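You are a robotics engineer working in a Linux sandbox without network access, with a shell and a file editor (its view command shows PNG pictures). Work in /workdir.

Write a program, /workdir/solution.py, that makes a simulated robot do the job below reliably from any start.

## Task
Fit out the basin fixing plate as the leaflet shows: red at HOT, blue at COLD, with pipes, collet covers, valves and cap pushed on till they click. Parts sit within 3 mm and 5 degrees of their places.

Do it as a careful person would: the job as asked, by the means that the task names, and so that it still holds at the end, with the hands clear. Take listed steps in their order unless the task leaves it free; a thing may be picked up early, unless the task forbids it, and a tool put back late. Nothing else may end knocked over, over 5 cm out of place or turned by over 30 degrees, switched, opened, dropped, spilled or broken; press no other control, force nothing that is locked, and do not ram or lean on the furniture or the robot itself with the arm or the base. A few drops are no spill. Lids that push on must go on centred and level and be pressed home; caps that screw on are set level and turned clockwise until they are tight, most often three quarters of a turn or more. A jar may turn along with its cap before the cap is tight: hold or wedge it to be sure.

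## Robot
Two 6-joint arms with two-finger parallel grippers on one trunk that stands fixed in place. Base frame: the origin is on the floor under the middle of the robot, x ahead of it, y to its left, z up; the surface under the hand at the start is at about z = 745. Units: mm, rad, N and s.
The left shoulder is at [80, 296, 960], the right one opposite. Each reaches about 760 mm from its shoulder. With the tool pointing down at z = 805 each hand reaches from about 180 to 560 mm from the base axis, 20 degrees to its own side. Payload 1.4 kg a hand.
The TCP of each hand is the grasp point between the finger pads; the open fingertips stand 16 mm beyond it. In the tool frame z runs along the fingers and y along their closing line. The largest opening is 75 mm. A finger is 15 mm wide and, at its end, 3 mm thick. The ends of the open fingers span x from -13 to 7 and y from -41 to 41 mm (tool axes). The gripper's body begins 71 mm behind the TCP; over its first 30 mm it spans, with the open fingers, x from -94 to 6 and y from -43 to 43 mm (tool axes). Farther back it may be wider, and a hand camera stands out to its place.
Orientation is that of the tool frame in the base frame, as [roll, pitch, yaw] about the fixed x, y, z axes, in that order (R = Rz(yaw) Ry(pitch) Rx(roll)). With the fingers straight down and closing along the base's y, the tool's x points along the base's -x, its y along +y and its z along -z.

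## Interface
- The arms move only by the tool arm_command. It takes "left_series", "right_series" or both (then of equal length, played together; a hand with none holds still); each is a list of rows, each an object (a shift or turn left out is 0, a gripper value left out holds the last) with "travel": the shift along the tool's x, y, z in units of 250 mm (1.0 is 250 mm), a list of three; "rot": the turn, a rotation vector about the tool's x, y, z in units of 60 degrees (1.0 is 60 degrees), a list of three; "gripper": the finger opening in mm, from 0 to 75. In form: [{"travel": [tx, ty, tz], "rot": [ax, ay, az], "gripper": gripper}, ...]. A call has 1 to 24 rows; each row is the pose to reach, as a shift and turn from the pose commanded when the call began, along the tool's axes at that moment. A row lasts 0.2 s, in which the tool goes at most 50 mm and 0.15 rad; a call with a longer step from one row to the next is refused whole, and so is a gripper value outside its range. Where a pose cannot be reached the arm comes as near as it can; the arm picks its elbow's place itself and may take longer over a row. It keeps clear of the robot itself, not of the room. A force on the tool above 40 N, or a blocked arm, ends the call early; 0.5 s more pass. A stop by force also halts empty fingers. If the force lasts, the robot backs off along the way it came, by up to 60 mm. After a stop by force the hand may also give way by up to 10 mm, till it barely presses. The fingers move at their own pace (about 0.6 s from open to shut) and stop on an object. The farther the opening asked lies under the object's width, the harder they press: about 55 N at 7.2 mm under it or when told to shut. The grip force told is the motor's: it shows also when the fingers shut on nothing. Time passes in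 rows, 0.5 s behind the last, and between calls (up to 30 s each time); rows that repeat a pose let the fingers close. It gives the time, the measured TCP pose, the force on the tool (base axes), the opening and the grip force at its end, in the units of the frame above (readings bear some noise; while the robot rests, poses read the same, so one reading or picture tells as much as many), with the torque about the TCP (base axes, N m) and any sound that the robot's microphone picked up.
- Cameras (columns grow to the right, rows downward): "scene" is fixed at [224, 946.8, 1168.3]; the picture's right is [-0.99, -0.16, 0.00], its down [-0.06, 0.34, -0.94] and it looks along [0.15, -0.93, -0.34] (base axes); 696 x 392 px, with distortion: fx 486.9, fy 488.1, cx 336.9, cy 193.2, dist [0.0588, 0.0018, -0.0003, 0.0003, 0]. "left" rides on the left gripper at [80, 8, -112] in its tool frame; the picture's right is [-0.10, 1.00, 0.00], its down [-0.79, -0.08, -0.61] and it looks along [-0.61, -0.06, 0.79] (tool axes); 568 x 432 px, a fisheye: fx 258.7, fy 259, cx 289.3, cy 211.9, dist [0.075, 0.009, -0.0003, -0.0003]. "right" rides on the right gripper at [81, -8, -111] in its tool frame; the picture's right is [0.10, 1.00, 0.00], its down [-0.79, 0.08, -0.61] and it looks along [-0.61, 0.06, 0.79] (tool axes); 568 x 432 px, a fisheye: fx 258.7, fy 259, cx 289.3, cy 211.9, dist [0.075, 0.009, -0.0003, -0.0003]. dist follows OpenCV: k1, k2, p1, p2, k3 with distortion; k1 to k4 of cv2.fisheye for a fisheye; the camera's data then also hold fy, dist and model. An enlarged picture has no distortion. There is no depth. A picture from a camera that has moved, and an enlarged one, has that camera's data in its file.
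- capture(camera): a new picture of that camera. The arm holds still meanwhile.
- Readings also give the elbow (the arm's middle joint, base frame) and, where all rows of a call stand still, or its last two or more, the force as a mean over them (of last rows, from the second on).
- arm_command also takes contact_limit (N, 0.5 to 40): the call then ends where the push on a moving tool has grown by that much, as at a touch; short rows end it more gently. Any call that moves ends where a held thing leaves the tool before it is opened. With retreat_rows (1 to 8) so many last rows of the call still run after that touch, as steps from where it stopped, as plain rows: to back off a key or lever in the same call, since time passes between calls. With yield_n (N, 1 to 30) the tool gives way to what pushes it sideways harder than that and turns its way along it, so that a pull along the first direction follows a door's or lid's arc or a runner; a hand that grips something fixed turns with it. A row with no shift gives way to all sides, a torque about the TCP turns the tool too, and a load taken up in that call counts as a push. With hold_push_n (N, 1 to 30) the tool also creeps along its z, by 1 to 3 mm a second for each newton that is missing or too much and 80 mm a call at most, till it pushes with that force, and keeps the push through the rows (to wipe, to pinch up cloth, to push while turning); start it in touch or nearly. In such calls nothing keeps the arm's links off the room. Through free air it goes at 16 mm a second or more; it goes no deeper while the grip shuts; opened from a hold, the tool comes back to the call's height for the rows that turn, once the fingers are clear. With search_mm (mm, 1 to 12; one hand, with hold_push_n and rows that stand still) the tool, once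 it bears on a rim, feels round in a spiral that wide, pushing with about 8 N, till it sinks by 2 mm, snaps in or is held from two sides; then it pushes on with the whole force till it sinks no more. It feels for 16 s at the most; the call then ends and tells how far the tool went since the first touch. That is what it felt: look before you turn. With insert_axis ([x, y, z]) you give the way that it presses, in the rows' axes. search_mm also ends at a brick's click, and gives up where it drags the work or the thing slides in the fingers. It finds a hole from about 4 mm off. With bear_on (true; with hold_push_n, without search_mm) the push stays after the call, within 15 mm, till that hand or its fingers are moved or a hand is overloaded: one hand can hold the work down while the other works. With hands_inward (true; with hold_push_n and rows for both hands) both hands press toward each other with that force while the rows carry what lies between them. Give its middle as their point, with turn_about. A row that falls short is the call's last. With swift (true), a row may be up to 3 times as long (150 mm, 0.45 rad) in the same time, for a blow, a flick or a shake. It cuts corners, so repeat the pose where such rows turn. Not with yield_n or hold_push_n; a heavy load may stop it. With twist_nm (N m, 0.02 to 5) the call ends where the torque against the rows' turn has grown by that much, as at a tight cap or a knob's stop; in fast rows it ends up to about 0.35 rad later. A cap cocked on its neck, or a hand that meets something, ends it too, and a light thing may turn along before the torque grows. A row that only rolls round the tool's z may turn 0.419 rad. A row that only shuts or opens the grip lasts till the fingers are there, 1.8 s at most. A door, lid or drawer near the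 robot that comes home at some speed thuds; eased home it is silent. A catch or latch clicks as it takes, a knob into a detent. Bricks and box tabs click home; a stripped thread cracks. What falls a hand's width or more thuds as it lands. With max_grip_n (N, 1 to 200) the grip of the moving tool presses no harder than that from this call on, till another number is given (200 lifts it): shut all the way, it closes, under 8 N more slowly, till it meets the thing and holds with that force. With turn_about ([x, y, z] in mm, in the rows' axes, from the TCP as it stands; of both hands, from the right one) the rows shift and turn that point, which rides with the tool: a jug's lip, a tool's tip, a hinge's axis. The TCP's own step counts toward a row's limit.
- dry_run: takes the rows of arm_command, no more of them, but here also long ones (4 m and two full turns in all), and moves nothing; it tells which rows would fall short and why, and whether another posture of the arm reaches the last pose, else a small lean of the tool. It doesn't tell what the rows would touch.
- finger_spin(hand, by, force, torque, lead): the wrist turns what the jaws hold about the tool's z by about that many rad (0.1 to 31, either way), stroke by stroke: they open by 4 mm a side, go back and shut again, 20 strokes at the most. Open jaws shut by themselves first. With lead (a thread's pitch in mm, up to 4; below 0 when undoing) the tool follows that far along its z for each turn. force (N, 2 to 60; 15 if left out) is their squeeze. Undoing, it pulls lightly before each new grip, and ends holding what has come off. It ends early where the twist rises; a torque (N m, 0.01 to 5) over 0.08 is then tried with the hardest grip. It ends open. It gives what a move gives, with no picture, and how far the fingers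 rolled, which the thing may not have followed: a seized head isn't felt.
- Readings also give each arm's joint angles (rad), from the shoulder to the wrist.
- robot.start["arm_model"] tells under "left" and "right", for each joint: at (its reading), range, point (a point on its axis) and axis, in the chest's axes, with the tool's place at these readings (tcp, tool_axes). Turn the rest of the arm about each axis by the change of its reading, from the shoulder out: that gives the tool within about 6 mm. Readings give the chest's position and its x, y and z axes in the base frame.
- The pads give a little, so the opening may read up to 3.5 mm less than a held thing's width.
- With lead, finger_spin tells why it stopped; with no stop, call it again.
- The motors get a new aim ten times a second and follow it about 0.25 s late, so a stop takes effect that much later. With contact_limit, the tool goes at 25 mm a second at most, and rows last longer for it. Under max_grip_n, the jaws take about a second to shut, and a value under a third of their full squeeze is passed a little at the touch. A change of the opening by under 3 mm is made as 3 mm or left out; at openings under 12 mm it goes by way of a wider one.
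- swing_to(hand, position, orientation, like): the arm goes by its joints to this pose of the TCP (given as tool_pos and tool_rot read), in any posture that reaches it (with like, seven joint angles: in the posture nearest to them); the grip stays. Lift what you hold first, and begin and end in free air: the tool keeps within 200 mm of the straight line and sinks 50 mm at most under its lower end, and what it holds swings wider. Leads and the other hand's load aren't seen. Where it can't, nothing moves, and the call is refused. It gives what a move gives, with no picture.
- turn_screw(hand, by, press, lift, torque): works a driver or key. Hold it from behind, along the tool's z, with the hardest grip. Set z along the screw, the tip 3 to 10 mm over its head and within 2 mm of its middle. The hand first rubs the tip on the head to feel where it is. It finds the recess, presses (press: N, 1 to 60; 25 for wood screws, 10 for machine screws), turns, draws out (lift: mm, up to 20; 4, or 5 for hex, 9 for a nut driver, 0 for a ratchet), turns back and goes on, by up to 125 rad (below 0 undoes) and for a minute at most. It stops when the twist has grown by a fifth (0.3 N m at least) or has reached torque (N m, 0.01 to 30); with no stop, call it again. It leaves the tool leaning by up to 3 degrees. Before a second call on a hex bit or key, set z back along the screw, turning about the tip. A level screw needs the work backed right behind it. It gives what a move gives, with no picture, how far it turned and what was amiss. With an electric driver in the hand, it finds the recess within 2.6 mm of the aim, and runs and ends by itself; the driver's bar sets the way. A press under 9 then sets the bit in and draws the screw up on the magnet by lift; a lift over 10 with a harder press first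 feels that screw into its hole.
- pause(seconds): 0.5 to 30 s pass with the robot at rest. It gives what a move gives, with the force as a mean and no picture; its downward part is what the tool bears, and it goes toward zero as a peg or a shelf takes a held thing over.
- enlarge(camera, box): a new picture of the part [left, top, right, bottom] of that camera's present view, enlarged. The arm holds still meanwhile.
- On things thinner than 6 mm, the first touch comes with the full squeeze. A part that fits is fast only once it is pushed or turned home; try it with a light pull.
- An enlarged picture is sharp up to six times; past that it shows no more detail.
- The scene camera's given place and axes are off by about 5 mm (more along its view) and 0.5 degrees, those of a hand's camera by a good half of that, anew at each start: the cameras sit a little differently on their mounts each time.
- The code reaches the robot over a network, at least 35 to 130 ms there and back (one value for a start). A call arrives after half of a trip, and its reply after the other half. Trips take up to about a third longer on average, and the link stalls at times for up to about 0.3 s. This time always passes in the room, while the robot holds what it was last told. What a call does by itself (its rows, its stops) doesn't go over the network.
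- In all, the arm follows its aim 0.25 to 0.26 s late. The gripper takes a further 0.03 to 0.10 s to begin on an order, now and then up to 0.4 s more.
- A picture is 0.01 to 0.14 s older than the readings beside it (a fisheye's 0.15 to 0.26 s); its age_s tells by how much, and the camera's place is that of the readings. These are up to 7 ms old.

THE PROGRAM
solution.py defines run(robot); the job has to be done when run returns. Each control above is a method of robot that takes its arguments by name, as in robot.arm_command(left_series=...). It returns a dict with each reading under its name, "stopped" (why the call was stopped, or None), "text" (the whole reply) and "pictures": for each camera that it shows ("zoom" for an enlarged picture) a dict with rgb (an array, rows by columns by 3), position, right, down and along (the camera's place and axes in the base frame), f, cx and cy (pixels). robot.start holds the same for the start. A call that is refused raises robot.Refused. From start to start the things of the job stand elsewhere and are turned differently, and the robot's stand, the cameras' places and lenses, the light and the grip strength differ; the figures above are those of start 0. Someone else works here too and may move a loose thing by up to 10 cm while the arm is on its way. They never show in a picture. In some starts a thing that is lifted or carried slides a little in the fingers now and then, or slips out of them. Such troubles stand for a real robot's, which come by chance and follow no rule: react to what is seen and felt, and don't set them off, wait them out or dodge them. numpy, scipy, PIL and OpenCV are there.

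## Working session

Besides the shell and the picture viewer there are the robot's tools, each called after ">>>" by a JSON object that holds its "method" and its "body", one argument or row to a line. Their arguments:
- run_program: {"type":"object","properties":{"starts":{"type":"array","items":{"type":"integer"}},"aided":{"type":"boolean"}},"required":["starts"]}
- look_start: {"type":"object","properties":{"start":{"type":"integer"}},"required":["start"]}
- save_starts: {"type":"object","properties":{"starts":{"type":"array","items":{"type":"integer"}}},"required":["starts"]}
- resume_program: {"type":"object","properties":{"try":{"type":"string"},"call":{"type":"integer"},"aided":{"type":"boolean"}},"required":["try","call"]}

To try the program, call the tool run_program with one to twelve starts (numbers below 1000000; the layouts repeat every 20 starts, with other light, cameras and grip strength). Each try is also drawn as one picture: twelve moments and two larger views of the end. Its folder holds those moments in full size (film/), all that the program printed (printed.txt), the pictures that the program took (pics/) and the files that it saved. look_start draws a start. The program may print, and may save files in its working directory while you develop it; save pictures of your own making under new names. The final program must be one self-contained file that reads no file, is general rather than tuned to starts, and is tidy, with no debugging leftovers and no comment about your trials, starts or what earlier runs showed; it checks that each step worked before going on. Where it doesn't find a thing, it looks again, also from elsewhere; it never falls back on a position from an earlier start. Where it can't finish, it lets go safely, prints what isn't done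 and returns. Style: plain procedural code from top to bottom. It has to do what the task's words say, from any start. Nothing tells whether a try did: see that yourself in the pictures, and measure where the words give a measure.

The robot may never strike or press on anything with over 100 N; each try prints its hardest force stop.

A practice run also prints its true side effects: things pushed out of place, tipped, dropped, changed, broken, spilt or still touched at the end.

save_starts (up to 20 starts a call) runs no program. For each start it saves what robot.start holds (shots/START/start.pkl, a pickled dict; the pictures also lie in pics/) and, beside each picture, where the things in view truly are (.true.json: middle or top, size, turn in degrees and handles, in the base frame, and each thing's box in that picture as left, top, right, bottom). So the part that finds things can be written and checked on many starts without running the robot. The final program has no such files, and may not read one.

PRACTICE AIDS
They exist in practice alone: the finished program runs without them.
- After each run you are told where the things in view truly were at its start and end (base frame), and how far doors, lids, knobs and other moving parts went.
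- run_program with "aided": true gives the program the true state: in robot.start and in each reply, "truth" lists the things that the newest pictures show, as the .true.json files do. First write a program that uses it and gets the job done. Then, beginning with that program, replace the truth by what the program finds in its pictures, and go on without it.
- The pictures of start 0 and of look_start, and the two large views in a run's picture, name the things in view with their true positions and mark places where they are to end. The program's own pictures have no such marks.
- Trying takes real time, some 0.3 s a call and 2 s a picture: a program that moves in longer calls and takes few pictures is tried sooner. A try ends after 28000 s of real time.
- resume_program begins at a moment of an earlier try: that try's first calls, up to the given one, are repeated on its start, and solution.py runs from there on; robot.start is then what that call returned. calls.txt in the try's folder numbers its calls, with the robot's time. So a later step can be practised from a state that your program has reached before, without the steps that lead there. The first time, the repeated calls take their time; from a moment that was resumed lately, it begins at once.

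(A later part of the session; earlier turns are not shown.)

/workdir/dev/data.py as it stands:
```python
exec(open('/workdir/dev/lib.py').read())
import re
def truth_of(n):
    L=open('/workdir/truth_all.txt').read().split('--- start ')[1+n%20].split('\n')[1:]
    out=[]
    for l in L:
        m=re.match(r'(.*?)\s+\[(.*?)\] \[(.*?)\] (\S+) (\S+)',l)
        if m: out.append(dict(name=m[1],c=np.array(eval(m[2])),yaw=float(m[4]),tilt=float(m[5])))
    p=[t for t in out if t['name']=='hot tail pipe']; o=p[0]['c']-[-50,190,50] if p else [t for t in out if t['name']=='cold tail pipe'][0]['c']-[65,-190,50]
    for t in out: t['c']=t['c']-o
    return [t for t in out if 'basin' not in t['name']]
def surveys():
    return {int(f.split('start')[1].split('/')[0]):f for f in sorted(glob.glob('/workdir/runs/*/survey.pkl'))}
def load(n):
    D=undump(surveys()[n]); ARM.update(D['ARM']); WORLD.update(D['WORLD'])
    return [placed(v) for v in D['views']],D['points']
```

```bash
cd /workdir && cat dev/src/75_plan.py
```

```text
# ---------------------------------------------------------------- planning grips and ways

TIP = 10.5
STAND_OFF = 45.0
LEEWAY = 2.0
SPINS = 24
PATCH_PITCH = 24.0
NOWHERE = np.full((1, 3), 1e4)
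FINGER_SKIN = {side: skin(FINGERS[side], 5) for side in (1, -1)}
PALM_SKIN = {hand: skin(PALM[hand], 12) for hand in SIDE}


def hand_skin(hand, opening):
    return np.vstack([FINGER_SKIN[side] + side * opening / 2 * Y for side in (1, -1)] + [PALM_SKIN[hand]])


def room(hand, q, opening, obstacles, load=None):
    """The least gap (mm) that a posture leaves round the arm and the points it carries; less counts the farther from the tips."""
    T, links = true_tool(hand, q, 0, ARM[hand]["error"]), apply(WORLD["base"], chain(hand, q)[0][1:])
    points = hand_skin(hand, opening) if load is None else np.vstack([hand_skin(hand, opening), load])
    gaps = clearance(apply(T, points), obstacles, 32) - 0.03 * (np.linalg.norm(points * (1, 0, 1) - TIP * Z, axis=1) - 15).clip(0)
    arm = np.vstack([np.linspace(links[0], links[1], 8), np.linspace(links[1], links[2], 3)])
    return min(gaps.min(), clearance(arm, obstacles, 70).min() - 38)


def travel(robot, hand, goal, grip=None):
    """Takes the arm by its joints to a posture or a tool pose, over whatever is in the way. Fingers narrow first and widen last."""
    regain_aim(robot, hand)
    arm, obstacles = ARM[hand], in_the_way(hand)
    start, goal = posture(hand), goal if goal.ndim == 1 else motor_angles(hand, goal)
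    if ease(goal) < 0:
        raise Trouble("a place is out of reach")
    load = apply(arm["held"], skin(arm["part"]["body"], 8)) if arm["part"] else None
    narrowing = grip is not None and grip < arm["opening"]
    opening = grip if narrowing else arm["opening"]
    ends = [room(hand, q, opening, obstacles, load) for q in (start, goal)]

    def spare(corners):
        least = 99.0
        for a, b in zip(corners, corners[1:]):
            for q in np.linspace(a, b, int(abs(b - a).max() / 0.05) + 2)[1:]:
                wanted = min(18, *(0.7 * gap + 40 * abs(q - end).max() for gap, end in zip(ends, (start, goal))))
                least = min(least, room(hand, q, opening, obstacles, load) - wanted)
                if least < -10:
                    return least
        return least

    def raised(q, by):
        return np.clip(q - by * np.array([0, 1, -0.25 * (by > 0.2), 0, 0, 0]), JOINT_LOW + 0.05, JOINT_HIGH - 0.05)

    rises = sorted(((a, b) for a in (0, 0.15, 0.3, 0.5, 0.8) for b in (0, 0.15, 0.3, 0.5, 0.8)), key=sum)
    best, most = None, -10
    for a, b in rises:
        corners = [start] + [raised(q, by) for q, by in ((start, a), (goal, b)) if by] + [goal]
        gap = spare(corners)
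        if gap > most:
            best, most = corners, gap
        if gap >= 0:
            break
    #D log('   travel', hand, (a, b), most, np.array(ends))
    if best is None:
        raise Trouble("no way is free for the arm")
    if not follow(robot, hand, [q for a, b in zip(best, best[1:]) for q in joint_line(a, b)], grip=grip if narrowing else None):
        raise Trouble("the arm was stopped on its way")
    regain_aim(robot, hand)
    if grip is not None and grip > opening + 2:
        send(robot, hand, [arm["aim"]], grip=grip)


def grasps(kind, every=False):
    """Tool poses in a part's frame. Round parts are taken across, at each lean from SPINS sides; the patch by a long edge.

    With every, they include those that only serve to pick the part up.
    """
    if kind == "patch":
        return np.array([turn(Z, side) @ pose((-39, along, 6)) @ turn(Z, slant) @ turn(Y, 90) @ turn(Z, roll)
                         for side in (0, 180) for along in range(-75, 76, 15) for slant in range(-40, 41, 10) for roll in (90, -90)])
    first, last = ((-90, 90) if every else (-30, 45)) if kind in RINGS else (-150, 150) if every else (-127.5, 127.5)
    heights, result = range(8, 81, 8) if every and kind in ("pipe", "waste") else GRIP_HEIGHTS[kind], []
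    for lean in np.arange(first, last + 1, 7.5):
        least = 1.6 + 5.5 * np.cos(np.radians(lean)) + 6.2 * abs(np.sin(np.radians(lean)))
        sides = [pose(axes=tool_axes(360 * k / SPINS, lean)) @ pose(-TIP * Z) for k in range(SPINS)]
        result += [shifted(side, max(height, least) * Z) for height in heights for side in sides]
    return np.array(result)


def is_low_patch(part, T):
    return part["kind"] == "patch" and T[2, 3] < BLOCK_TOP - 10


def tipped(T, grasp, edge):
    """The patch at T with its gripped side turned up about the near (-1) or the far (1) lower edge."""
    side = -np.sign(grasp[0, 3])
    return T @ pose(45 * edge * side * X) @ turn(Y, side * PATCH_PITCH) @ pose(-45 * edge * side * X)


def reach_pose(part, T, grasp):
    """The tool's pose for taking a part at T. For a low patch it is pitched, with the lower finger just under the edge."""
    return tipped(T, grasp, -1) @ pose(7 * Z) @ grasp if is_low_patch(part, T) else T @ grasp


def opening_for(part, taking):
    return min(WIDTH[part["kind"]] + (20 if taking and part["kind"] != "waste" else 12), 75)


def rise_for(part, T):
    """How far a part at T has to be lifted straight up to be free."""
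    if on_its_axis(part, T):
        return max(part["entry"] - T[2, 3], 0) + 30
    return 50.0 if part["kind"] == "patch" else 42.0


def grip_room(hand, part, T, grasp, taking, obstacles):
    """The room to spare (mm) for coming to a part at T, and for lifting it from there; below zero it cuts into the margins."""
    at, opening, spare = reach_pose(part, T, grasp), opening_for(part, taking), 4.0
    shut = tipped(T, grasp, 1) @ grasp if is_low_patch(part, T) else at
    itself, margin = ([], 1.5) if part["kind"] == "patch" else ([(part["body"], T)], 3.5)
    coming = [(at, 0.7), (shifted(at, 3 * Z), margin)] + [(at @ pose(-back * Z), margin) for back in (15, 30, STAND_OFF)]
    checks = [(place, wanted, opening, itself) for place, wanted in coming]
    checks += [(shifted(shut, share * rise_for(part, T) * Z), 3.5, WIDTH[part["kind"]], []) for share in (0.33, 0.66, 1)]
    for k, (place, wanted, width, more) in enumerate(checks):
        q = motor_angles(hand, place)
        gap = room(hand, q, width, obstacles + more) - wanted if ease(q) > 0.04 else -np.inf
        if gap < -2 * LEEWAY:
            return gap
        spare = min(spare, gap) if 0 < k < len(coming) or gap < 0 else spare
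    return spare


def tightness(spare):
    """The cost of a grip with this room to spare."""
    return 0.3 * (4 - spare) + 2.5 * max(-spare, 0) if spare > -LEEWAY else np.inf


def free_spots(part, avoid=NOWHERE):
    """Level places in front of the robot with nothing near them, nor any of the points to avoid."""
    grid = apply(WORLD["base"], np.c_[np.mgrid[270:500:20, -440:441:20].reshape(2, -1).T, np.zeros(12 * 45)])
    others, spots = things(part), []
    inward = np.minimum(140 - abs(grid[:, 0] + 20), 440 - abs(grid[:, 1]))
    grid[:, 2] = np.where(inward > 0, 0, BENCH)
    tall = [(solid(body["hulls"][1:]), T) if body is BOARD else (body, T) for body, T in others if body is not BENCH_TOP]
    gap = np.minimum(clearance(grid + 6 * Z, tall, 110), np.linalg.norm(grid[:, None, :2] - avoid[:, :2], axis=2).min(1))
    level = (abs(inward) > (24 if part["body"]["radius"] < 30 else 36)) & (abs(grid[:, 1]) < 470)
    for k in np.argsort(-gap):
        if level[k] and gap[k] > 52 and all(np.linalg.norm(grid[k] - other) > 55 for other in spots):
            spots.append(grid[k])
    return spots[:36]


def set_on(body, T, place):
    """T shifted so that the body stands on a place, with its middle above it."""
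    return shifted(T, place - apply(T, body["middle"]) * (1, 1, 0) - lowest(body, T) * Z)


def stopovers(part):
    """Poses in which a part can be set down on its way: each with whether it may be turned about its axis, and a cost."""
    kind, result = part["kind"], []
    lying = [turn(Y, 85) @ turn(Z, roll) for roll in (90, -90)] if kind == "valve" else [turn(Y, 90)]
    for place in free_spots(part) if kind != "patch" else ():
        if kind != "pipe":
            result.append((pose(place), True, 0.0))
        if kind not in RINGS and part["pose"][2, 2] < 0.7:
            result += [(set_on(part["body"], turn(Z, yaw) @ rest, place), False, 1.0) for yaw in range(0, 360, 30) for rest in lying]
    return result


def posture_costs(part, tools):
    """For each hand and tool pose, a cost by the arm's posture with this part; infinite where it cannot be."""
    outline = np.array([(-94, 0, -58, 1), (97, 0, -112, 1), (0, 43, -71, 1), (0, -43, -71, 1), (-44, 0, -200, 1), (-125, 0, -200, 1)], float)
    ahead, above = inverse(WORLD["base"])[0] @ tools @ outline.T, tools[:, 2] @ outline.T
    plinth = apply(WORLD["base"], PLINTH["corners"])[:, 2].max()
    clear = (above > np.where(ahead > PLINTH["corners"][:, 0].max(), BENCH, plinth)).all(1)
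    costs = np.full((2, len(tools)), np.inf)
    for k, hand in enumerate(SIDE):
        error = ARM[hand]["error"]
        q = joints_for(hand, inverse(true_base(hand, error)) @ tools[clear]) - error[:6]
        cost = 4 * (0.35 - ease(q)).clip(0) + 0.3 * (q[:, 4] - np.pi / 2) ** 2 + 0.05 * q[:, 5] ** 2
        costs[k, clear] = np.where(ease(q) > 0.07 + 0.02 * WEIGHT[part["kind"]], cost, np.inf)
    closing_slope, tilt = abs(tools[:, 2, 1]), np.arccos(-tools[:, 2, 2].clip(-1, 1))
    return costs + (0 if part["kind"] == "patch" else 3 * closing_slope ** 2 + 0.5 * tilt ** 2)


def grip_costs(part, T, options):
    """The same for each hand and grasp of a part at T."""
    return posture_costs(part, np.array([reach_pose(part, T, grasp) for grasp in options]) if part["kind"] == "patch" else T @ options)


def cheapest(costs, spare):
    """The index of the least cost once the tightness that spare(index) tells is added, or None."""
    best, least = None, np.inf
    for flat in np.argsort(costs, axis=None)[:3000]:
        index = np.unravel_index(flat, costs.shape)
        if costs[index] >= least:
            break
        cost = costs[index] + tightness(spare(*index))
        if cost < least:
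            best, least = index, cost
    return best


def plan_pick_up(part, obstacles):
    """The best hand and grasp for just picking a part up, or None."""
    options, T, hands = grasps(part["kind"], every=True), part["pose"], list(SIDE)
    best = cheapest(grip_costs(part, T, options), lambda h, g: grip_room(hands[h], part, T, options[g], True, obstacles))
    #D log('pick up', part['name'], best and (hands[best[0]], options[best[1]][:3, 3], options[best[1]][:3, 2] * 10, grip_room(hands[best[0]], part, T, options[best[1]], True, obstacles)))
    return best and (hands[best[0]], options[best[1]])


def plan_lay_down(hand, avoid):
    """A pose on a free spot at which the part in the hand can be let go, to tip over as little as may be."""
    part, held = ARM[hand]["part"], ARM[hand]["held"]
    body, kind, grasp, obstacles = part["body"], part["kind"], inverse(held), things()
    if kind == "patch":
        turns, tips = [tipped(np.eye(4), grasp, 1)], [PATCH_PITCH]
    else:
        turns = [pose(axes=tool_axes(0, tilt)) @ held for tilt in range(-90, 91, 3)]
        tilts = [angle(T[:3, 2], Z) for T in turns]
        tips = [tilt if kind in RINGS or tilt < 2.5 and kind != "pipe" else 8 + abs(tilt - 90) for tilt in tilts]
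    ways = [(set_on(body, turn(Z, yaw) @ T, np.zeros(3)), tip) for T, tip in zip(turns, tips) if tip < 50 for yaw in range(0, 360, 15)]
    places = [(shifted(T, place), 0.1 * tip + 0.04 * k) for k, place in enumerate(free_spots(part, avoid)) for T, tip in ways]
    places += [(tipped(part["last"] @ turn(Z, yaw), grasp, 1), -9) for yaw in (0, 180) if kind == "patch"]

    def spare(k):
        T = places[k][0]
        postures = [motor_angles(hand, at) for at in (T @ grasp, T @ grasp @ pose(-STAND_OFF * Z), shifted(T @ grasp, 50 * Z))]
        gaps = [room(hand, q, opening_for(part, True), obstacles) if ease(q) > 0.04 else -np.inf for q in postures]
        return min(gaps[0] - 0.7, min(gaps[1:]) - 5, clearance(apply(T, part["skin"]) + 4 * Z, obstacles).min() - 3)

    tools = np.array([T for T, _ in places]).reshape(-1, 4, 4) @ grasp
    best = cheapest(posture_costs(part, tools)[list(SIDE).index(hand)] + [cost for _, cost in places], spare)
    if best is None:
        raise Trouble(f"there is no place to put the {part['name']} down")
    #D log('lay down', part['name'], show(places[best[0]][0]), places[best[0]][1], spare(*best))
    return places[best[0]][0]


def plan(part, obstacles):
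    """The first leg (hand, grasp, where to) of the cheapest way, by stopovers if need be, to get a part to its seat; or None.

    The room for a grip is checked only once a way uses it. Till then the grip counts as doubtful, more so round by round.
    """
    kind, options, started = part["kind"], grasps(part["kind"]), on_its_axis(part, part["pose"])
    seats = [(seat_of(part) @ turn(Z, yaw), kind not in ("valve", "patch"), 0.0) for yaw in ((0, 180) if kind == "patch" else (0,))]
    places = [(part["pose"], False, 0.0)] + seats + ([] if started else stopovers(part))
    costs = np.stack([grip_costs(part, T, options) + extra for T, _, extra in places], 1)
    lean = np.degrees(np.arccos(-options[:, 2, 2].clip(-1, 1)))
    if kind == "patch":
        costs[:, 0] += (options[:, 1, 3] / 60) ** 2 + 2 * options[:, 1, 2] ** 2
    elif kind in CLICKING:
        costs[:, 1] += 0.03 * (GRIP_HEIGHTS[kind][0] - (options @ (0, 0, TIP, 1))[:, 2]).clip(0)
        costs[:, 1] += 2 * (options[:, 2, 0] > 0) + (lean / 45) ** 2 + np.where(lean > 46, np.inf if kind == "valve" or started else 6, 0)
    index = np.arange(len(options))
    nodes = [(p, k) for p, (_, round_, _) in enumerate(places) for k in range(SPINS if round_ else 1)]
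    place = np.array([p for p, _ in nodes])
    grasp = np.array([index - index % SPINS + (index + k) % SPINS if k else index for _, k in nodes])
    goals, checked = (place > 0) & (place <= len(seats)), np.zeros(costs.shape, bool)

    def check(h, p, g):
        if not checked[h, p, g] and np.isfinite(costs[h, p, g]):
            spare = grip_room(list(SIDE)[h], part, places[p][0], options[g], not 0 < p <= len(seats), obstacles)
            costs[h, p, g] += tightness(spare) if p or started or kind == "patch" or spare > -1 else np.inf
        checked[h, p, g] = True

    for h, p, g in np.argwhere(np.isfinite(costs[:, :1 + len(seats)])):
        check(h, p, g)
    for doubt in np.arange(1, 5, 0.01):
        table = (costs + doubt * ~checked).astype(np.float32)[:, place[:, None], grasp]
        to_go = np.where(goals, 0, np.inf).astype(np.float32)
        for _ in range(3):
            holding = (table + to_go[:, None])[:, 1:].min(1)
            to_go = np.where(goals, 0, 3 + (table + holding[:, None]).min((0, 2)))
        if not np.isfinite(to_go[0]):
            return None
        node, legs = 0, []
        while not goals[node]:
            h, g = np.unravel_index((table[:, node] + holding).argmin(), holding.shape)
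            after = 1 + (table[h, 1:, g] + to_go[1:]).argmin()
            legs, node = legs + [(h, g, node, after)], after
        steps = [(h, place[n], grasp[n, g]) for h, g, *ends in legs for n in ends]
        if all(checked[step] for step in steps):
            h, g, _, after = legs[0]
            #D log('plan', part['name'], to_go[0], [(list(SIDE)[h], round(lean[g] * np.sign(options[g, 2, 0] * -1 + 1e-9)), 'seat' if goals[b] else (places[place[b]][0][:3, 3].round().astype(int).tolist(), round(angle(places[place[b]][0][:3, 2], Z)))) for h, g, a, b in legs], 'spots', len(places), 'rounds', round((doubt - 1) * 100))
            return list(SIDE)[h], options[g], places[place[after]][0] @ turn(Z, 360 * nodes[after][1] / SPINS)
        for step in steps:
            check(*step)
    return None


def plan_handover(part, obstacles):
    """A way for the patch from one hand to the other: hand, grasp, the place in the air, the other's grasp and the seat."""
    options = grasps("patch")
    off_centre = (options[:, 1, 3] / 90) ** 2 + options[:, 1, 2] ** 2
    seats = [seat_of(part) @ turn(Z, yaw) for yaw in (0, 180)]

    def usable(T, taking):
        costs = grip_costs(part, T, options) + off_centre
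        for h, g in np.argwhere(np.isfinite(costs)):
            costs[h, g] += tightness(grip_room(list(SIDE)[h], part, T, options[g], taking, obstacles))
        return costs

    taking, placing = usable(part["pose"], True), np.array([usable(seat, False) for seat in seats])
    places = [WORLD["base"] @ pose((x, y, 1010)) @ turn(Z, yaw) for x in (500, 550) for y in (-80, 0, 80) for yaw in range(0, 360, 30)]
    holding = np.array([grip_costs(part, T, options) for T in places])
    ways = []
    for h, hand in enumerate(SIDE):
        first, second = (np.flatnonzero(np.isfinite(costs)) for costs in (taking[h], placing[:, 1 - h].min(0)))
        air = holding[:, h][:, first, None] + holding[:, 1 - h][:, None, second]
        total = air.min(0) + taking[h, first, None] + placing[:, 1 - h, second].min(0)
        ways += [(total[a, b], hand, first[a], second[b], air[:, a, b].argmin()) for a, b in np.argwhere(np.isfinite(total))]
    for _, hand, first, second, place in sorted(ways):
        other, T = OTHER[hand], places[place]
        if all(clearance(apply(options[second] @ pose(-coming * Z), hand_skin(other, 50)),
                         hand_shapes(hand, options[first] @ pose(-leaving * Z), 50)).min() > 15
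               for coming, leaving in ((0, 0), (STAND_OFF, 0), (0, STAND_OFF))):
            if min(grip_room(who, part, T, options[g], True, obstacles) for who, g in ((hand, first), (other, second))) >= 0:
                #D log('handover plan', _, hand, options[first][:3, 3], options[first][:3, 2], options[second][:3, 3], options[second][:3, 2], show(T), heading(T[:3, 0]))
                return hand, options[first], T, options[second], seats[placing[:, list(SIDE).index(other), second].argmin()]
    return None


def plan_leg(part, obstacles):
    return plan(part, obstacles) or (plan_handover(part, obstacles) if part["kind"] == "patch" else None)
```

```bash
cd /workdir && cat dev/src/60_find.py dev/harness.py dev/sm.py dev/ed.py dev/lg.sh; ls runs/024_start57 | head -60
```

```text
# ---------------------------------------------------------------- finding the plate

TINTS = ("red", "blue", "orange", "green", "plain")


def soft(value, width):
    return np.clip(0.5 + value / (2 * width), 0, 1)


def log_colours(rgb):
    """Logarithms of red over green and of green over blue."""
    logs = np.log(cv2.GaussianBlur(rgb.astype(np.float32), (0, 0), 0.7) + 6)
    return logs[..., :2] - logs[..., 1:]


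def learn_casts(views):
    """Each camera's colour cast, from the grey fingers in its pictures."""
    for hand, arm in ARM.items():
        arm["cast"] = np.median(np.concatenate([log_colours(v["rgb"])[(free_of_hand(v, 0) == 0) & (v["rgb"].min(2) > 20)]
                                                for v in views if v["camera"] == hand]), axis=0)


def tints(view):
    """For each pixel how much it is of each tint, and last whether it shows anything but the hand."""
    if "tints" not in view:
        a, b = (log_colours(view["rgb"]) - ARM[view["camera"]]["cast"]).transpose(2, 0, 1)
        maps = [soft(a - b - 0.4, 0.15) * soft(a - 0.45, 0.1), soft(-a - b - 0.45, 0.15),
                soft(a - 0.45, 0.06) * soft(b - 0.38, 0.06) * soft(0.45 - a + b, 0.15),
                soft(b - a - 0.19, 0.05) * soft(-a - 0.06, 0.04) * soft(b + 0.05, 0.05),
                soft(0.15 - a - b, 0.07) * soft(0.3 + a + b, 0.1) * soft(0.17 - abs(a - b), 0.05), np.ones_like(a)]
        view["tints"] = np.stack(maps, 2) * (free_of_hand(view, 2) > 0)[..., None]
    return view["tints"]


def tint_of(hull):
    return TINTS.index(hull["colour"] if hull["colour"] in TINTS else "plain")


def overhead(views, origin, size, height, step=2.0):
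    """The tints of a level plane (rows along x, columns along y) as a mean of the views, and how well it is seen."""
    grid = np.mgrid[:size[0], :size[1]].reshape(2, -1).T * step + origin
    points = np.c_[grid, np.full(len(grid), height)]
    total = np.zeros((*size, len(TINTS) + 1), np.float32)
    for view in views:
        ray = view["T"][:3, 3] - points
        distance = np.linalg.norm(ray, axis=1)
        pixels = project(view, points)
        weight = in_picture(view, pixels) * (ray[:, 2] / distance).clip(0) * np.minimum(300 / distance, 1) ** 2
        pixels = pixels.reshape(*size, 2).clip(-9, 9999).astype(np.float32)
        total += cv2.remap(tints(view), pixels, None, cv2.INTER_NEAREST) * weight.reshape(*size, 1)
    return total[..., :-1] / (total[..., -1:] + 0.02), total[..., -1]


def find_plate(views):
    """The plate's pose in the robot's frame, from its two labels and then from its edges."""
    origin, step, label_height = np.array([200.0, -450.0]), 2.0, 769.0
    maps = overhead(views, origin, (300, 450), label_height, step)[0]
    spots = np.mgrid[-45:46, -56:57].transpose(1, 2, 0) * step
    guesses = []
    for yaw in range(-45, 46, 5):
        x, y = (spots @ spin(np.radians(yaw) * Z)[:2, :2]).transpose(2, 0, 1)
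        score = 1.0
        for tint, (x0, y0, long, wide) in (("red", (-56, PITCH, 9, 22)), ("blue", (-56, -PITCH, 9, 22)), ("plain", (-28, 0, 12, 95))):
            beyond = np.maximum(abs(x - x0) - long, abs(y - y0) - wide)
            inside, border = beyond < 0, (beyond > 3) & (beyond < 9) & (tint != "plain")
            template = inside / inside.sum() - border / max(border.sum(), 1)
            score = score * cv2.filter2D(maps[..., TINTS.index(tint)].copy(), -1, template).clip(0)
        at = origin + step * np.array(np.unravel_index(score.argmax(), score.shape))
        guesses.append((score.max(), pose((*at, label_height - 12)) @ turn(Z, yaw)))
    for score, T in sorted(guesses, key=lambda guess: -guess[0])[:6]:
        T, found = fit_pose(PLATE, T, views, blurs=(4, 3, 3, 2, 2, 1.4, 1.4, 1, 1, 0.7, 0.7, 0.5, 0.5))
        #D log('plate', score, found, T[:3, 3], np.degrees(spin_of(T[:3, :3])))
        if found > 0.33:
            return T
    return None


def level_with(points):
    """Equations that lay the board's top and the bench on the feature points."""
    def equations(T):
        local = apply(inverse(T), points)
        on_board = (abs(local[:, 0] + 20) < 140) & (abs(local[:, 1]) < 440)
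        off = local[:, 2] - np.where(on_board, 0, BENCH)
        weight = 1.5 / (1 + off ** 2) * (np.hypot(local[:, 0], local[:, 1]) < 600)
        arms = np.cross(points - apply(T, BOARD["middle"]), T[:3, 2])
        return weight[:, None] * np.c_[arms, np.tile(T[:3, 2], (len(points), 1))], weight * off
    return equations


def refit_plate(views, things=()):
    """The plate has a little play between its cleats."""
    hold = near_pose(PLATE, WORLD["plate"], (0.01, 0.01, 1), (2, 2, 0.01))
    WORLD["plate"] = fit_pose(PLATE, WORLD["plate"], views, things, (1, 0.7, 0.5, 0.35), hold)[0]


def set_work_frame(views, points, plate):
    """Lays the work frame on the board; returns the feature points in it."""
    board = fit_pose(BOARD, plate, views, [(PLATE, plate)], hold=level_with(points))[0]
    WORLD.update(base=inverse(board) @ WORLD["base"], plate=np.eye(4))
    refit_plate([placed(view) for view in views])
    #D log('board', board[:3, 3], np.degrees(spin_of(board[:3, :3])), 'plate', WORLD['plate'][:3, 3], np.degrees(spin_of(WORLD['plate'][:3, :3])))
    return apply(inverse(board), points)


def find_leaflet(points):
    """The leaflet with its stand as an obstacle, from the feature points on its slanted face."""
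    points = points[(points[:, 0] > 115) & (points[:, 0] < 420) & (abs(points[:, 1]) < 450) & (points[:, 2] > 10)]
    if len(points) < 30:
        return []
    rows, weight = np.c_[points[:, 1:], np.ones(len(points))], np.ones((len(points), 1))
    for _ in range(20):
        plane = np.linalg.lstsq(weight * rows, weight[:, 0] * points[:, 0], rcond=None)[0]
        weight = 1 / np.hypot(1, (rows @ plane - points[:, 0]) / 2)[:, None]
    face = points[weight[:, 0] > 0.5]
    middle, half, top = (face[:, 1].max() + face[:, 1].min()) / 2, np.ptp(face[:, 1]) / 2 + 30, face[:, 2].max() + 25
    back = plane[1] * top + 15
    body = shape([slabs([(z, plane[1] * z - 3, back, -half, half) for z in (BENCH, top)], "white")])
    return [(body, pose((plane[0] * middle + plane[2], middle, 0)) @ turn(Z, -np.degrees(np.arctan(plane[0]))))]


# ================= DEV HARNESS (not in the final program) =================
import pickle as _pk, time as _tm, builtins as _bi, traceback as _tb
np.set_printoptions(precision=1, suppress=True, linewidth=220)
_LOG = open('log.txt', 'w')
_ST = dict(n=0, t=0.0, t0=_tm.time(), wait=0.0, robot=None)
def log(*a):
    _bi.print('[%d %.0fs]' % (_ST['n'], _ST['t']), *[round(float(x), 2) if isinstance(x, (float, np.floating)) else x for x in a], file=_LOG); _LOG.flush()
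def print(*a):
    log('PRINT', *a)
    if not str(a[0]).startswith(('Trying', 'While')): _bi.print(*a)
def _slim(o):
    if isinstance(o, dict):
        if 'lab' in o: return {k: (v if k != 'rgb' else cv2.imencode('.jpg', v, [1, 97])[1]) for k, v in o.items() if k not in ('lab', 'hand', 'tints')}
        return {k: _slim(v) for k, v in o.items()}
    if isinstance(o, (list, tuple)): return type(o)(_slim(v) for v in o)
    return o
def dump(name, o):
    _pk.dump(_slim(o), open(name + '.pkl', 'wb'))
class _Robot:
    def __init__(s, r): s._r = r; s.start = r.start; s.Refused = r.Refused
    def __getattr__(s, n):
        f = getattr(s._r, n)
        def g(**kw):
            t = _tm.time(); r = f(**kw); _ST['wait'] += _tm.time() - t; _ST['n'] += 1; _ST['t'] = r.get('time_s', _ST['t'])
            if 'truth' in r: _ST['truth'] = r['truth']
            ex = [l for l in r['text'].split('\n') if not l.startswith(('left_', 'right_', 'chest', 'time_s', 'left joints allow', 'right joints allow', 'taken')) and 'an f, cx' not in l and 'stops so far' not in l]
            if ex or r.get('stopped'): log('   >>', n, {k: v for k, v in kw.items() if 'series' not in k}, [l[:150] for l in ex])
            return r
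        return g
def save_state(name):
    dump('state_%s_%d' % (name.replace(' ', '_'), _ST['n']), dict(ARM={h: dict(a, part=a['part'] and a['part']['name']) for h, a in ARM.items()}, WORLD=WORLD, PART={k: {x: y for x, y in p.items() if x not in ('body', 'seat', 'entry', 'skin')} for k, p in PART.items()}, n=_ST['n'])); dump('trace', TRACE)
def load_state(S=None):
    import base64, zlib
    S = S or _pk.loads(zlib.decompress(base64.b64decode(STATE)))
    ARM.update(S['ARM']); WORLD.update(S['WORLD']); list_parts(); _ST['n'] = S['n']
    for k, p in S['PART'].items(): PART[k].update(p)
    for p in PART.values():
        if p['pose'] is not None and not p['fitted']: p['pose'] = laid_flat(p, p['pose'])
    for a in ARM.values(): a['part'] = a['part'] and PART[a['part']]; a.setdefault('parked', PARKINGS[0]); WORLD.setdefault('heard', [])
def true_place(name):
    return [t for t in _ST.get('truth', []) if name in t['name']]
def run(robot):
    _ST['robot'] = _Robot(robot)
    try: dev_run(_ST['robot'])
    except Exception: print(_tb.format_exc()[-700:])
    dump('trace', TRACE)
    log('real %.0f s, waiting %.0f s' % (_tm.time() - _ST['t0'], _ST['wait']))
def jpg(name, view, things):
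    im = np.ascontiguousarray(view['rgb'][..., ::-1])
    for k, (b, T) in enumerate(things):
        i = visible_edges(view, b, T, [t for j, t in enumerate(things) if j != k], most=3000)
        if len(i):
            for u, v in project(view, apply(T, b['points'][i])): im[int(round(v)), int(round(u))] = (0, 255, 0)
    cv2.imwrite('v%04d_%s.jpg' % (_ST['n'], name.replace(' ', '_')), im)
def show(T): return np.r_[T[:3, 3], np.degrees(T[:2, 2])]
def status(tag, hand):
    a = ARM[hand]; log('  ', tag, show(tool(hand) @ a['held']), 'F', a['force'], 'lag', (joints_for(hand, a['aim']) - a['q']) * 1000, 'w', a['opening'])
def jpgs(name, views, things_):
    for v in views: jpg(name + '_' + v['camera'], v, things_)
# compact per-run summary: python3 dev/sm.py 022 [starts]
import sys,glob,re
for d in sorted(glob.glob('/workdir/runs/%s_start*'%sys.argv[1]),key=lambda d:int(d.split('start')[-1])):
    if len(sys.argv)>2 and d.split('start')[-1] not in sys.argv[2:]: continue
    out=[];cur='';first=None;lastpress='';notes=[]
    for l in open(d+'/log.txt'):
        m=re.match(r'\[(\d+) (\d+)s\] *(.*)',l)
        if not m: continue
        n,t=int(m[1]),m[3]
        if t.startswith('plan') or t.startswith('handover plan'):
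            first=first or n; lean=re.search(r"\('(\w)\w+', (-?\d+), ('?)",t); cur+=' H' if t[0]=='h' else ' %s%s%s'%(lean[1],lean[2],'' if lean[3] else '>')
        elif re.match(r'stroke \d',t): cur+='t'
        elif t.startswith('press'):
            f=int(t.split()[1]); lastpress=f
            if f>=28: cur+='P'
        elif 'heard: snap' in t or 'click' in t: cur+='!'
        elif t.startswith('home?'): cur+='h'
        elif t.startswith('found'): cur+='S' if n>50 else ''
        elif t.startswith('>>'): cur+='{%d %s}'%(n,t.split('[',1)[-1][1:].replace('hand out of reach, approached as far as the arm can','OOR')[:38])
        elif t.startswith('PRINT'): cur+='<%d %s>'%(n,t[6:].replace('Trying again: ','')[:45])
        elif t.startswith('===='):
            out.append('%s@%s:%s%s'%(''.join(w[:2] for w in t.split()[1:-1]),first,cur,'' if t.endswith('True') else ' FAIL')); cur='';first=None
    print('--',d.split('start')[-1],' | '.join(out),cur, '| end',n)
def sub(f,a,b,n=1):
    import glob
    f=glob.glob('/workdir/dev/src/%s*.py'%f)[0] if not f.endswith('.py') else f
    s=open(f).read(); assert s.count(a)>=1,(f,a); open(f,'w').write(s.replace(a,b) if n==0 else s.replace(a,b,n))
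def cut(f,a,b,new):
    "replaces from the start of a up to (not including) b"
    import glob
    f=glob.glob('/workdir/dev/src/%s*.py'%f)[0]; s=open(f).read(); i=s.index(a); j=s.index(b,i+1) if b else len(s); open(f,'w').write(s[:i]+new+s[j:])
#!/bin/bash
# dev/lg.sh RUN from to
awk -v a=${2:-0} -v b=${3:-99999} '{ if (match($0,/^\[[0-9]+/)) n=substr($0,2,RLENGTH-1)+0; if (n>=a && n<=b) print }' /workdir/runs/$1/log.txt | grep -v "variants\|spot \|found \|settle [0-9]\|travel " | cut -c1-${W:-200}
calls.txt
confirm_105.pkl
confirm_134.pkl
confirm_160.pkl
confirm_196.pkl
confirm_230.pkl
confirm_242.pkl
confirm_299.pkl
confirm_335.pkl
confirm_357.pkl
confirm_377.pkl
confirm_401.pkl
confirm_422.pkl
confirm_445.pkl
confirm_468.pkl
confirm_488.pkl
confirm_51.pkl
confirm_511.pkl
confirm_535.pkl
confirm_559.pkl
confirm_581.pkl
film.png
log.txt
printed.txt
search_239.pkl
search_355.pkl
search_375.pkl
search_399.pkl
search_420.pkl
search_443.pkl
search_466.pkl
search_486.pkl
search_509.pkl
search_533.pkl
search_557.pkl
search_579.pkl
search_601.pkl
solution.py
state_blue_collet_cover_157.pkl
state_blue_pipe_100.pkl
state_cold_rose_332.pkl
state_cold_rose_355.pkl
state_cold_rose_375.pkl
state_cold_rose_399.pkl
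state_cold_rose_420.pkl
state_cold_rose_443.pkl
state_cold_rose_466.pkl
state_cold_rose_486.pkl
state_cold_rose_509.pkl
state_cold_rose_533.pkl
state_cold_rose_557.pkl
state_cold_rose_579.pkl
state_end_602.pkl
state_hot_rose_294.pkl
state_over_blue_collet_cover_169.pkl
state_over_blue_pipe_114.pkl
state_over_hot_rose_307.pkl
state_over_patch_268.pkl
state_over_red_collet_cover_141.pkl
state_over_red_pipe_57.pkl
```

```bash
cd /workdir && grep -h "confirm " runs/024_start*/log.txt | awk '{print $0}' | cut -c1-110 | awk '{ if ($0 ~ / 0\.[0-2][0-9]? \[/) print }' | head -20; cat dev/lib.py | head -60; cat dev/c1.py | head -40; cat dev/mock.py
```

```text
[305 808s]   confirm cold rose 0.1 0.0 [-48.8 283.2  17.    0.4 -27.8] moved [ 23.9 157.5]
[230 532s]   confirm patch 0.65 0.0 [ 58.5 289.6  16.   -0.4   0.1] moved [2.  0.7]
[242 584s]   confirm patch 0.67 0.0 [ 59.5 290.5  16.   -0.5   0. ] moved [1.2 0.5]
[185 462s]   confirm waste pipe 0.64 0.0 [   8.2 -283.4   15.6   42.1  -38.8] moved [ 2.4 10.9]
[195 495s]   confirm waste pipe 0.65 0.0 [   8.7 -284.    15.9   42.1  -38.9] moved [1.5 4.9]
[244 636s]   confirm patch 0.61 0.0 [ 61.3 290.4  16.1  -0.5  -0.1] moved [1.3 0.6]
[256 687s]   confirm patch 0.61 0.0 [ 61.1 290.2  16.2  -0.5  -0.1] moved [1.1 0.5]
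[207 553s]   confirm waste pipe 0.14 0.23 [-303.5   11.2    3.9   29.4   49.2] moved [7.7 1.4]
[149 380s]   confirm blue collet cover 0.1 0.0 [-234.8   85.1    4.2  -38.3   -0.2] moved [ 30.5 169.9]
import glob,json,pickle,sys,os
import numpy as np, cv2
np.set_printoptions(precision=2,suppress=True,linewidth=200)
for _f in sorted(glob.glob('/workdir/dev/src/*.py')): exec(compile(open(_f).read().replace('#D ',''),_f,'exec'))
def loadpic(f):
    c=json.load(open(f[:-4]+'.json'));c={k:(np.array(v) if isinstance(v,list) else v) for k,v in c.items()};c['rgb']=cv2.imread(f)[...,::-1].copy();return c
def overlay(view,things,scale=1,others=(),col=(0,255,0),im=None):
    if im is None:
        im=cv2.resize(view['rgb'][...,::-1],None,fx=scale,fy=scale,interpolation=cv2.INTER_CUBIC)
        im=(255*(im/255.)**0.8).astype(np.uint8)
    for k,(b,T) in enumerate(things):
        i=visible_edges(view,b,T,[t for j,t in enumerate(things) if j!=k]+list(others),most=3000)
        if len(i):
            for u,v in (project(view,apply(T,b['points'][i]))+.5)*scale-.5:
                im[int(round(v)),int(round(u))]=col
    return im
def montage(ims,cols,out='/tmp/m.png',size=None):
    if size: ims=[cv2.resize(i,(size,int(size*i.shape[0]/i.shape[1])),interpolation=cv2.INTER_AREA) for i in ims]
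    h=max(i.shape[0] for i in ims);w=max(i.shape[1] for i in ims);M=np.zeros(((len(ims)+cols-1)//cols*h,cols*w,3),np.uint8)
    for k,i in enumerate(ims): M[k//cols*h:k//cols*h+i.shape[0],k%cols*w:k%cols*w+i.shape[1]]=i
    cv2.imwrite(out,M)
def fat(o):
    if isinstance(o,dict):
        if 'fisheye' in o and 'rgb' in o:
            rgb=cv2.imdecode(o['rgb'],1);v=make_view(dict(rgb=rgb,f=1,cx=0,cy=0),None);return {**v,**{k:x for k,x in o.items() if k!='rgb'}}
        return {k:fat(v) for k,v in o.items()}
    if isinstance(o,(list,tuple)): return type(o)(fat(v) for v in o)
    return o
def undump(f): return fat(pickle.load(open(f,'rb')))
log=print
def dump(*a): pass
# offline confirm test on old runs: python3 dev/c1.py RUN [mode] [starts]
import sys; a=sys.argv[1:]; sys.argv=sys.argv[:1]
exec(open('/workdir/dev/p3.py').read())
import glob,re,time
log=lambda *a:None
NM={'red pipe':'hot tail','blue pipe':'cold tail','red collet cover':'hot collet','blue collet cover':'cold collet','waste pipe':'waste tail','patch':'moisture','hot rose':'chrome','cold rose':'chrome','collar':'waste pipe collar','red valve':'hot stop','blue valve':'cold stop','cap':'waste test'}
def view_at(d,n,hand):
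    ns=[int(l.split()[0]) for l in open(d+'/calls.txt') if 'enlarge' in l]; f=sorted(glob.glob(d+'/pics/*_zoom.png'),key=lambda f:int(f.split('/')[-1].split('_')[0]))[ns.index(n)]
    if not os.path.exists(f): return None
    p=loadpic(f); v=make_view(p,camera_pose(p))
    if p['position'][2]>1250: return dict(v,camera='scene',T=WORLD['scene']['T'],hand=[])
    q=joints_for(hand,v['T']@inverse(ARM[hand]['mount'])); return placed(dict(v,camera=hand,q=q,lean=np.zeros(6),opening=50))
rows=[]
for d in sorted(glob.glob('/workdir/runs/%s_start*'%a[0])):
    s=int(d.split('start')[-1])
    if a[2:] and str(s) not in a[2:]: continue
    states={int(f.rsplit('_',1)[1][:-4]):f for f in glob.glob(d+'/state_*.pkl') if 'over' not in f.split('state_')[1][:5] and 'search' not in f}
    tr=truth_of(s); done=set()
    for l in open(d+'/log.txt'):
        m=re.match(r'\[(\d+) \d+s\] +confirm (.*?) ([\d.]+) ([\d.]+) \[(.*?)\] moved',l)
        if 'gripped' in l: done.add(name)
        if not m: continue
        n,name=int(m[1]),m[2]; get(states[max(k for k in states if k<n)][9:]); part=PART[name]
        if part['pose'] is None: continue
        g=glob.glob('%s/v%04d_confirm_*.jpg'%(d,n)); hand=[h for h in SIDE if any(h in f for f in g)][0]
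        views=[view_at(d,n-1,hand),view_at(d,n,hand)] if len(g)==2 else [view_at(d,n,hand)]
        if a[1]=='hand': views=views[:1]
        t=time.time(); T,found=refit(part,views); t=time.time()-t
        old=np.array(m[5].split(),float); oldT=pose(old[:3],aligned(Z,np.r_[np.radians(old[3:]),np.sqrt(max(0,1-(np.radians(old[3:])**2).sum()))]))
        mid=part['body']['middle']*(0,0,1); c=apply(T,mid); co=apply(oldT,mid)
        tt=min([t_ for t_ in tr if t_['name'].startswith(NM[name])],key=lambda t_:np.linalg.norm(t_['c']-c)); tc=tt['c']
        if part['kind']=='valve': tc=tc+6*T[:3,0]
        ok=name not in done and np.linalg.norm(tc-c)<15
        rows.append((part['kind'],abs(T[2,2])>.999,ok,c-tc,co-tc,found,float(m[3]),angle(T[:3,2],Z)-tt['tilt'],angle(oldT[:3,2],Z)-tt['tilt']))
        if found<0.5 or ok and (np.linalg.norm(c-tc)>4 or abs(rows[-1][7])>5): _bi.print(s,n,name,'found %.2f (%s)'%(found,m[3]),'err',c-tc,'old',co-tc,'tilt %.0f true %.0f old %.0f'%(angle(T[:3,2],Z),tt['tilt'],angle(oldT[:3,2],Z)),'ok' if ok else 'n/a','%.1fs'%t,flush=True)
for k in sorted({(r[0],r[1]) for r in rows}):
    R=[r for r in rows if r[:2]==k and r[2]]
    if R: _bi.print(k,len(R),'rms new',np.sqrt(np.mean([r[3]**2 for r in R],0)),'old',np.sqrt(np.mean([r[4]**2 for r in R],0)),'found %.2f %.2f'%(np.mean([r[5] for r in R]),np.mean([r[6] for r in R])),'tilt %.1f %.1f'%tuple(np.sqrt(np.mean([r[j]**2 for r in R])) for j in (7,8)))
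# offline kinematic stand-in for the robot: python3 dev/mock.py N [events]   (needs /tmp/parts_N.pkl)
import os,time
os.makedirs('/tmp/mock',exist_ok=True); os.chdir('/tmp/mock')
exec(open('/workdir/dev/data.py').read()); exec(open('/workdir/dev/harness.py').read().replace("'log.txt'","'log_%s.txt'%sys.argv[1]"))
dump=lambda *a:0
if '-j' not in sys.argv: jpg=lambda *a:0
COL=dict(red=(200,55,48),blue=(50,85,170),orange=(235,125,65),green=(140,170,150),wood=(175,140,105),brass=(170,140,50),black=(70,70,70),white=(230,230,230))
class Mock:
    class Refused(Exception): pass
    def __init__(s,events):
        s.start={}; s.t=0; s.cmd={h:a['aim'].copy() for h,a in ARM.items()}; s.q={h:a['q'].copy() for h,a in ARM.items()}; s.w={h:75. for h in ARM}
        s.P={k:p['pose'].copy() for k,p in PART.items()}; s.held={}; s.clicked=set(); s.events=events; s.carried=0
    def tool(s,h): return true_tool(h,s.q[h],ARM[h]['lean'],ARM[h]['error'])
    def reply(s,text='',stopped=None):
        r=dict(text=text,stopped=stopped,time_s=s.t)
        for h in ARM:
            T=chain(h,s.q[h])[1]; r.update({h+'_tool_pos':T[:3,3],h+'_tool_rot':Rotation.from_matrix(T[:3,:3]).as_euler('xyz'),h+'_gripper_width':s.w[h],h+'_contact_force':[0,0,0],h+'_ft_torque':[0,0,0]})
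        return r
    def swing_to(s,hand,position,orientation,like=None):
        s.cmd[hand]=pose(position,Rotation.from_euler('xyz',orientation).as_matrix()); s.q[hand]=joints_for(hand,s.cmd[hand]); return s.reply()
    def arm_command(s,**kw):
        kw.pop('max_grip_n',0); (k,rows),=kw.items(); h=k[:-7]; A=s.cmd[h]; text=''; assert len(rows)<=24; s.t+=.2*len(rows)+.6
        for r in rows:
            s.cmd[h]=A@pose(np.array(r['travel'])*250,spin(np.array(r['rot'])*np.pi/3)); q=joints_for(h,s.cmd[h])
            if ease(q)<-0.02: s.cmd[h]=chain(h,s.q[h])[1]; return s.reply('out of reach')
            old=s.q[h]
            if h in s.held: n,H=s.held[h]; q=q-give(h,old,WEIGHT[PART[n]['kind']]*Z,apply(H,PART[n]['body']['middle']))
            s.q[h]=old.clip(q-TRAIL[1],q-TRAIL[0])
            if h in s.held:
                p=PART[n]; T=s.tool(h)@H; S=seat_of(p)
                if on_its_axis(p,s.P[n]) and T[2,3]<S[2,3]:
                    if T[2,3]<S[2,3]-8 and n not in s.clicked and p['kind'] in CLICKING: s.clicked.add(n); text='heard: snap'
                    if s.P[n][2,3]<S[2,3]+1.5: s.q[h]=old
                s.P[n]=s.tool(h)@H if len(s.held)<2 else s.P[n]
                if s.P[n][2,3]>100 and len(rows)>8 and ('drop',n) in s.events:
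                    s.events.remove(('drop',n)); T=pose((-210,s.P[n][1,3]*.5,0))@(np.eye(4) if p['kind'] in RINGS+('patch',) else turn(Z,70)@turn(Y,90)@turn(Z,90)); s.P[n]=shifted(T,(BENCH-lowest(p['body'],T))*Z); del s.held[h]; s.w[h]=0; s.cmd[h]=chain(h,s.q[h])[1]; return s.reply('','the held thing left')
            else:
                for e in list(s.events):
                    if e[0]=='move' and np.linalg.norm(s.tool(h)[:3,3]-s.P[e[1]][:3,3])<110: s.events.remove(e); s.P[e[1]]=shifted(s.P[e[1]],(0,70,0))
                if s.w[h]>20 and room(h,s.q[h],s.w[h],[(PART[n]['body'],T) for n,T in s.P.items() if n!='patch']+furniture())<-2.5: log('MOCK: hand collides',s.tool(h)[:3,3])
            if 'gripper' in r:
                g=r['gripper']; assert 0<=g<=75; s.w[h]=g
                if h in s.held and g>WIDTH[PART[n]['kind']]:
                    del s.held[h]; p=PART[n]
                    if on_its_axis(p,s.P[n]): s.P[n]=pose(seat_of(p)[:3,3],aligned(s.P[n][:3,2],Z)@s.P[n][:3,:3])
                elif h not in s.held and g==0:
                    for n,T in s.P.items():
                        if n=='patch' and T[2,3]<50: T=tipped(T,inverse(T)@s.tool(h),1)
                        if clearance(apply(s.tool(h),[(0,0,12),(0,0,8),(0,0,-2)]),[(PART[n]['body'],T)]).min()<1 and (ARM[h]['opening']>WIDTH[PART[n]['kind']]-1) and n==CURRENT[0]:
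                            s.held[h]=n,as_gripped(PART[n],inverse(s.tool(h))@T)
                    if h in s.held: n=s.held[h][0]
                if h in s.held: s.w[h]=WIDTH[PART[s.held[h][0]]['kind']]-1
        return s.reply(text)
    def shoot(s,camera,box=None):
        s.t+=.3
        if camera=='scene': lens=dict(WORLD['scene']); given=np.eye(4)
        else: lens=dict(ARM[camera]['lens'],T=s.tool(camera)@true_mount(camera,ARM[camera]['error'])); given=chain(camera,s.q[camera])[1]@ARM[camera]['mount']
        if box:
            assert box[2]>box[0] and box[3]>box[1]
            d=sight(lens,[(u,v) for u in np.linspace(box[0],box[2],3) for v in np.linspace(box[1],box[3],3)]); d=d[:,:2]/d[:,2:].clip(.2); f=500/np.ptp(d,axis=0).max()
            lens.update(fisheye=None,focal=np.array([f,f]),centre=-d.min(0)*f,size=(np.ptp(d,axis=0)*f).astype(int))
        im=np.zeros((*lens['size'][::-1],3),np.uint8); im[:]=COL['wood']; eye=lens['T'][:3,3]
        all_=[(PLATE,WORLD['plate'])]+[(PART[n]['body'],T) for n,T in s.P.items()]+[t for h in ARM for t in fingers(s.tool(h),s.w[h])]
        hs=[(h,T) for b,T in all_ for h in b['hulls']]
        for h,T in sorted(hs,key=lambda x:-np.linalg.norm(apply(x[1],x[0]['middle'])-eye)-200*(x[0]['radius']>90)):
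            if apply(inverse(lens['T'])@T,h['corners'])[:,2].min()>5: cv2.fillConvexPoly(im,cv2.convexHull((16*project(lens,apply(T,h['corners'])).clip(-3000,3000)).astype(np.int32)),COL.get(h['colour'],(150,150,150)),cv2.LINE_AA,4)
        for k,(b,T) in enumerate(all_[:13]):
            i=visible_edges(lens,b,T,all_[:k]+all_[k+1:],3000)
            if len(i):
                for a,c in zip(*[(16*project(lens,apply(T,b['points'][i]+e*b['along'][i]))).astype(int) for e in (-.8,.8)]): cv2.line(im,tuple(map(int,a)),tuple(map(int,c)),(110,110,110),1,cv2.LINE_AA,4)
        pic=dict(rgb=im,f=lens['focal'][0],fy=lens['focal'][1],cx=lens['centre'][0],cy=lens['centre'][1],position=given[:3,3],right=given[:3,0],down=given[:3,1],along=given[:3,2])
        if lens['fisheye'] is not None: pic.update(model='fisheye',dist=list(lens['fisheye']))
        return dict(text='',pictures={'zoom' if box else camera:pic})
    capture=enlarge=shoot
CURRENT=[None]; _take=take
def take(robot,hand,part,grasp): CURRENT[0]=part['name']; return _take(robot,hand,part,grasp)
n=int(sys.argv[1]); D=pickle.load(open('/tmp/parts_%d.pkl'%n,'rb')); S=pickle.load(open('/workdir/runs/014_start0/state_red_pipe_49.pkl','rb'))
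WORLD.update(S['WORLD']); WORLD.update(D['WORLD']); list_parts()
for h in SIDE: ARM[h]={**S['ARM'][h],**D['ARM'][h],'cast':np.zeros(2,np.float32),'trail':TRAIL.copy(),'held':None,'parked':PARKINGS[0]}; WORLD['heard']=[]
for k,p in D['PART'].items(): PART[k]['pose']=laid_flat(PART[k],p['pose'])
R=_Robot(Mock([tuple(a.split(':')) for a in sys.argv[2:] if ':' in a])); t=time.time()
try:
    for p in PART.values(): fit(R,p); log('====',p['name'])
    recover(R)
except Exception: print(_tb.format_exc()[-900:])
print(n,'done',[k for k,p in PART.items() if not p['fitted']],'calls',_ST['n'],'%.0fs'%(time.time()-t))
```

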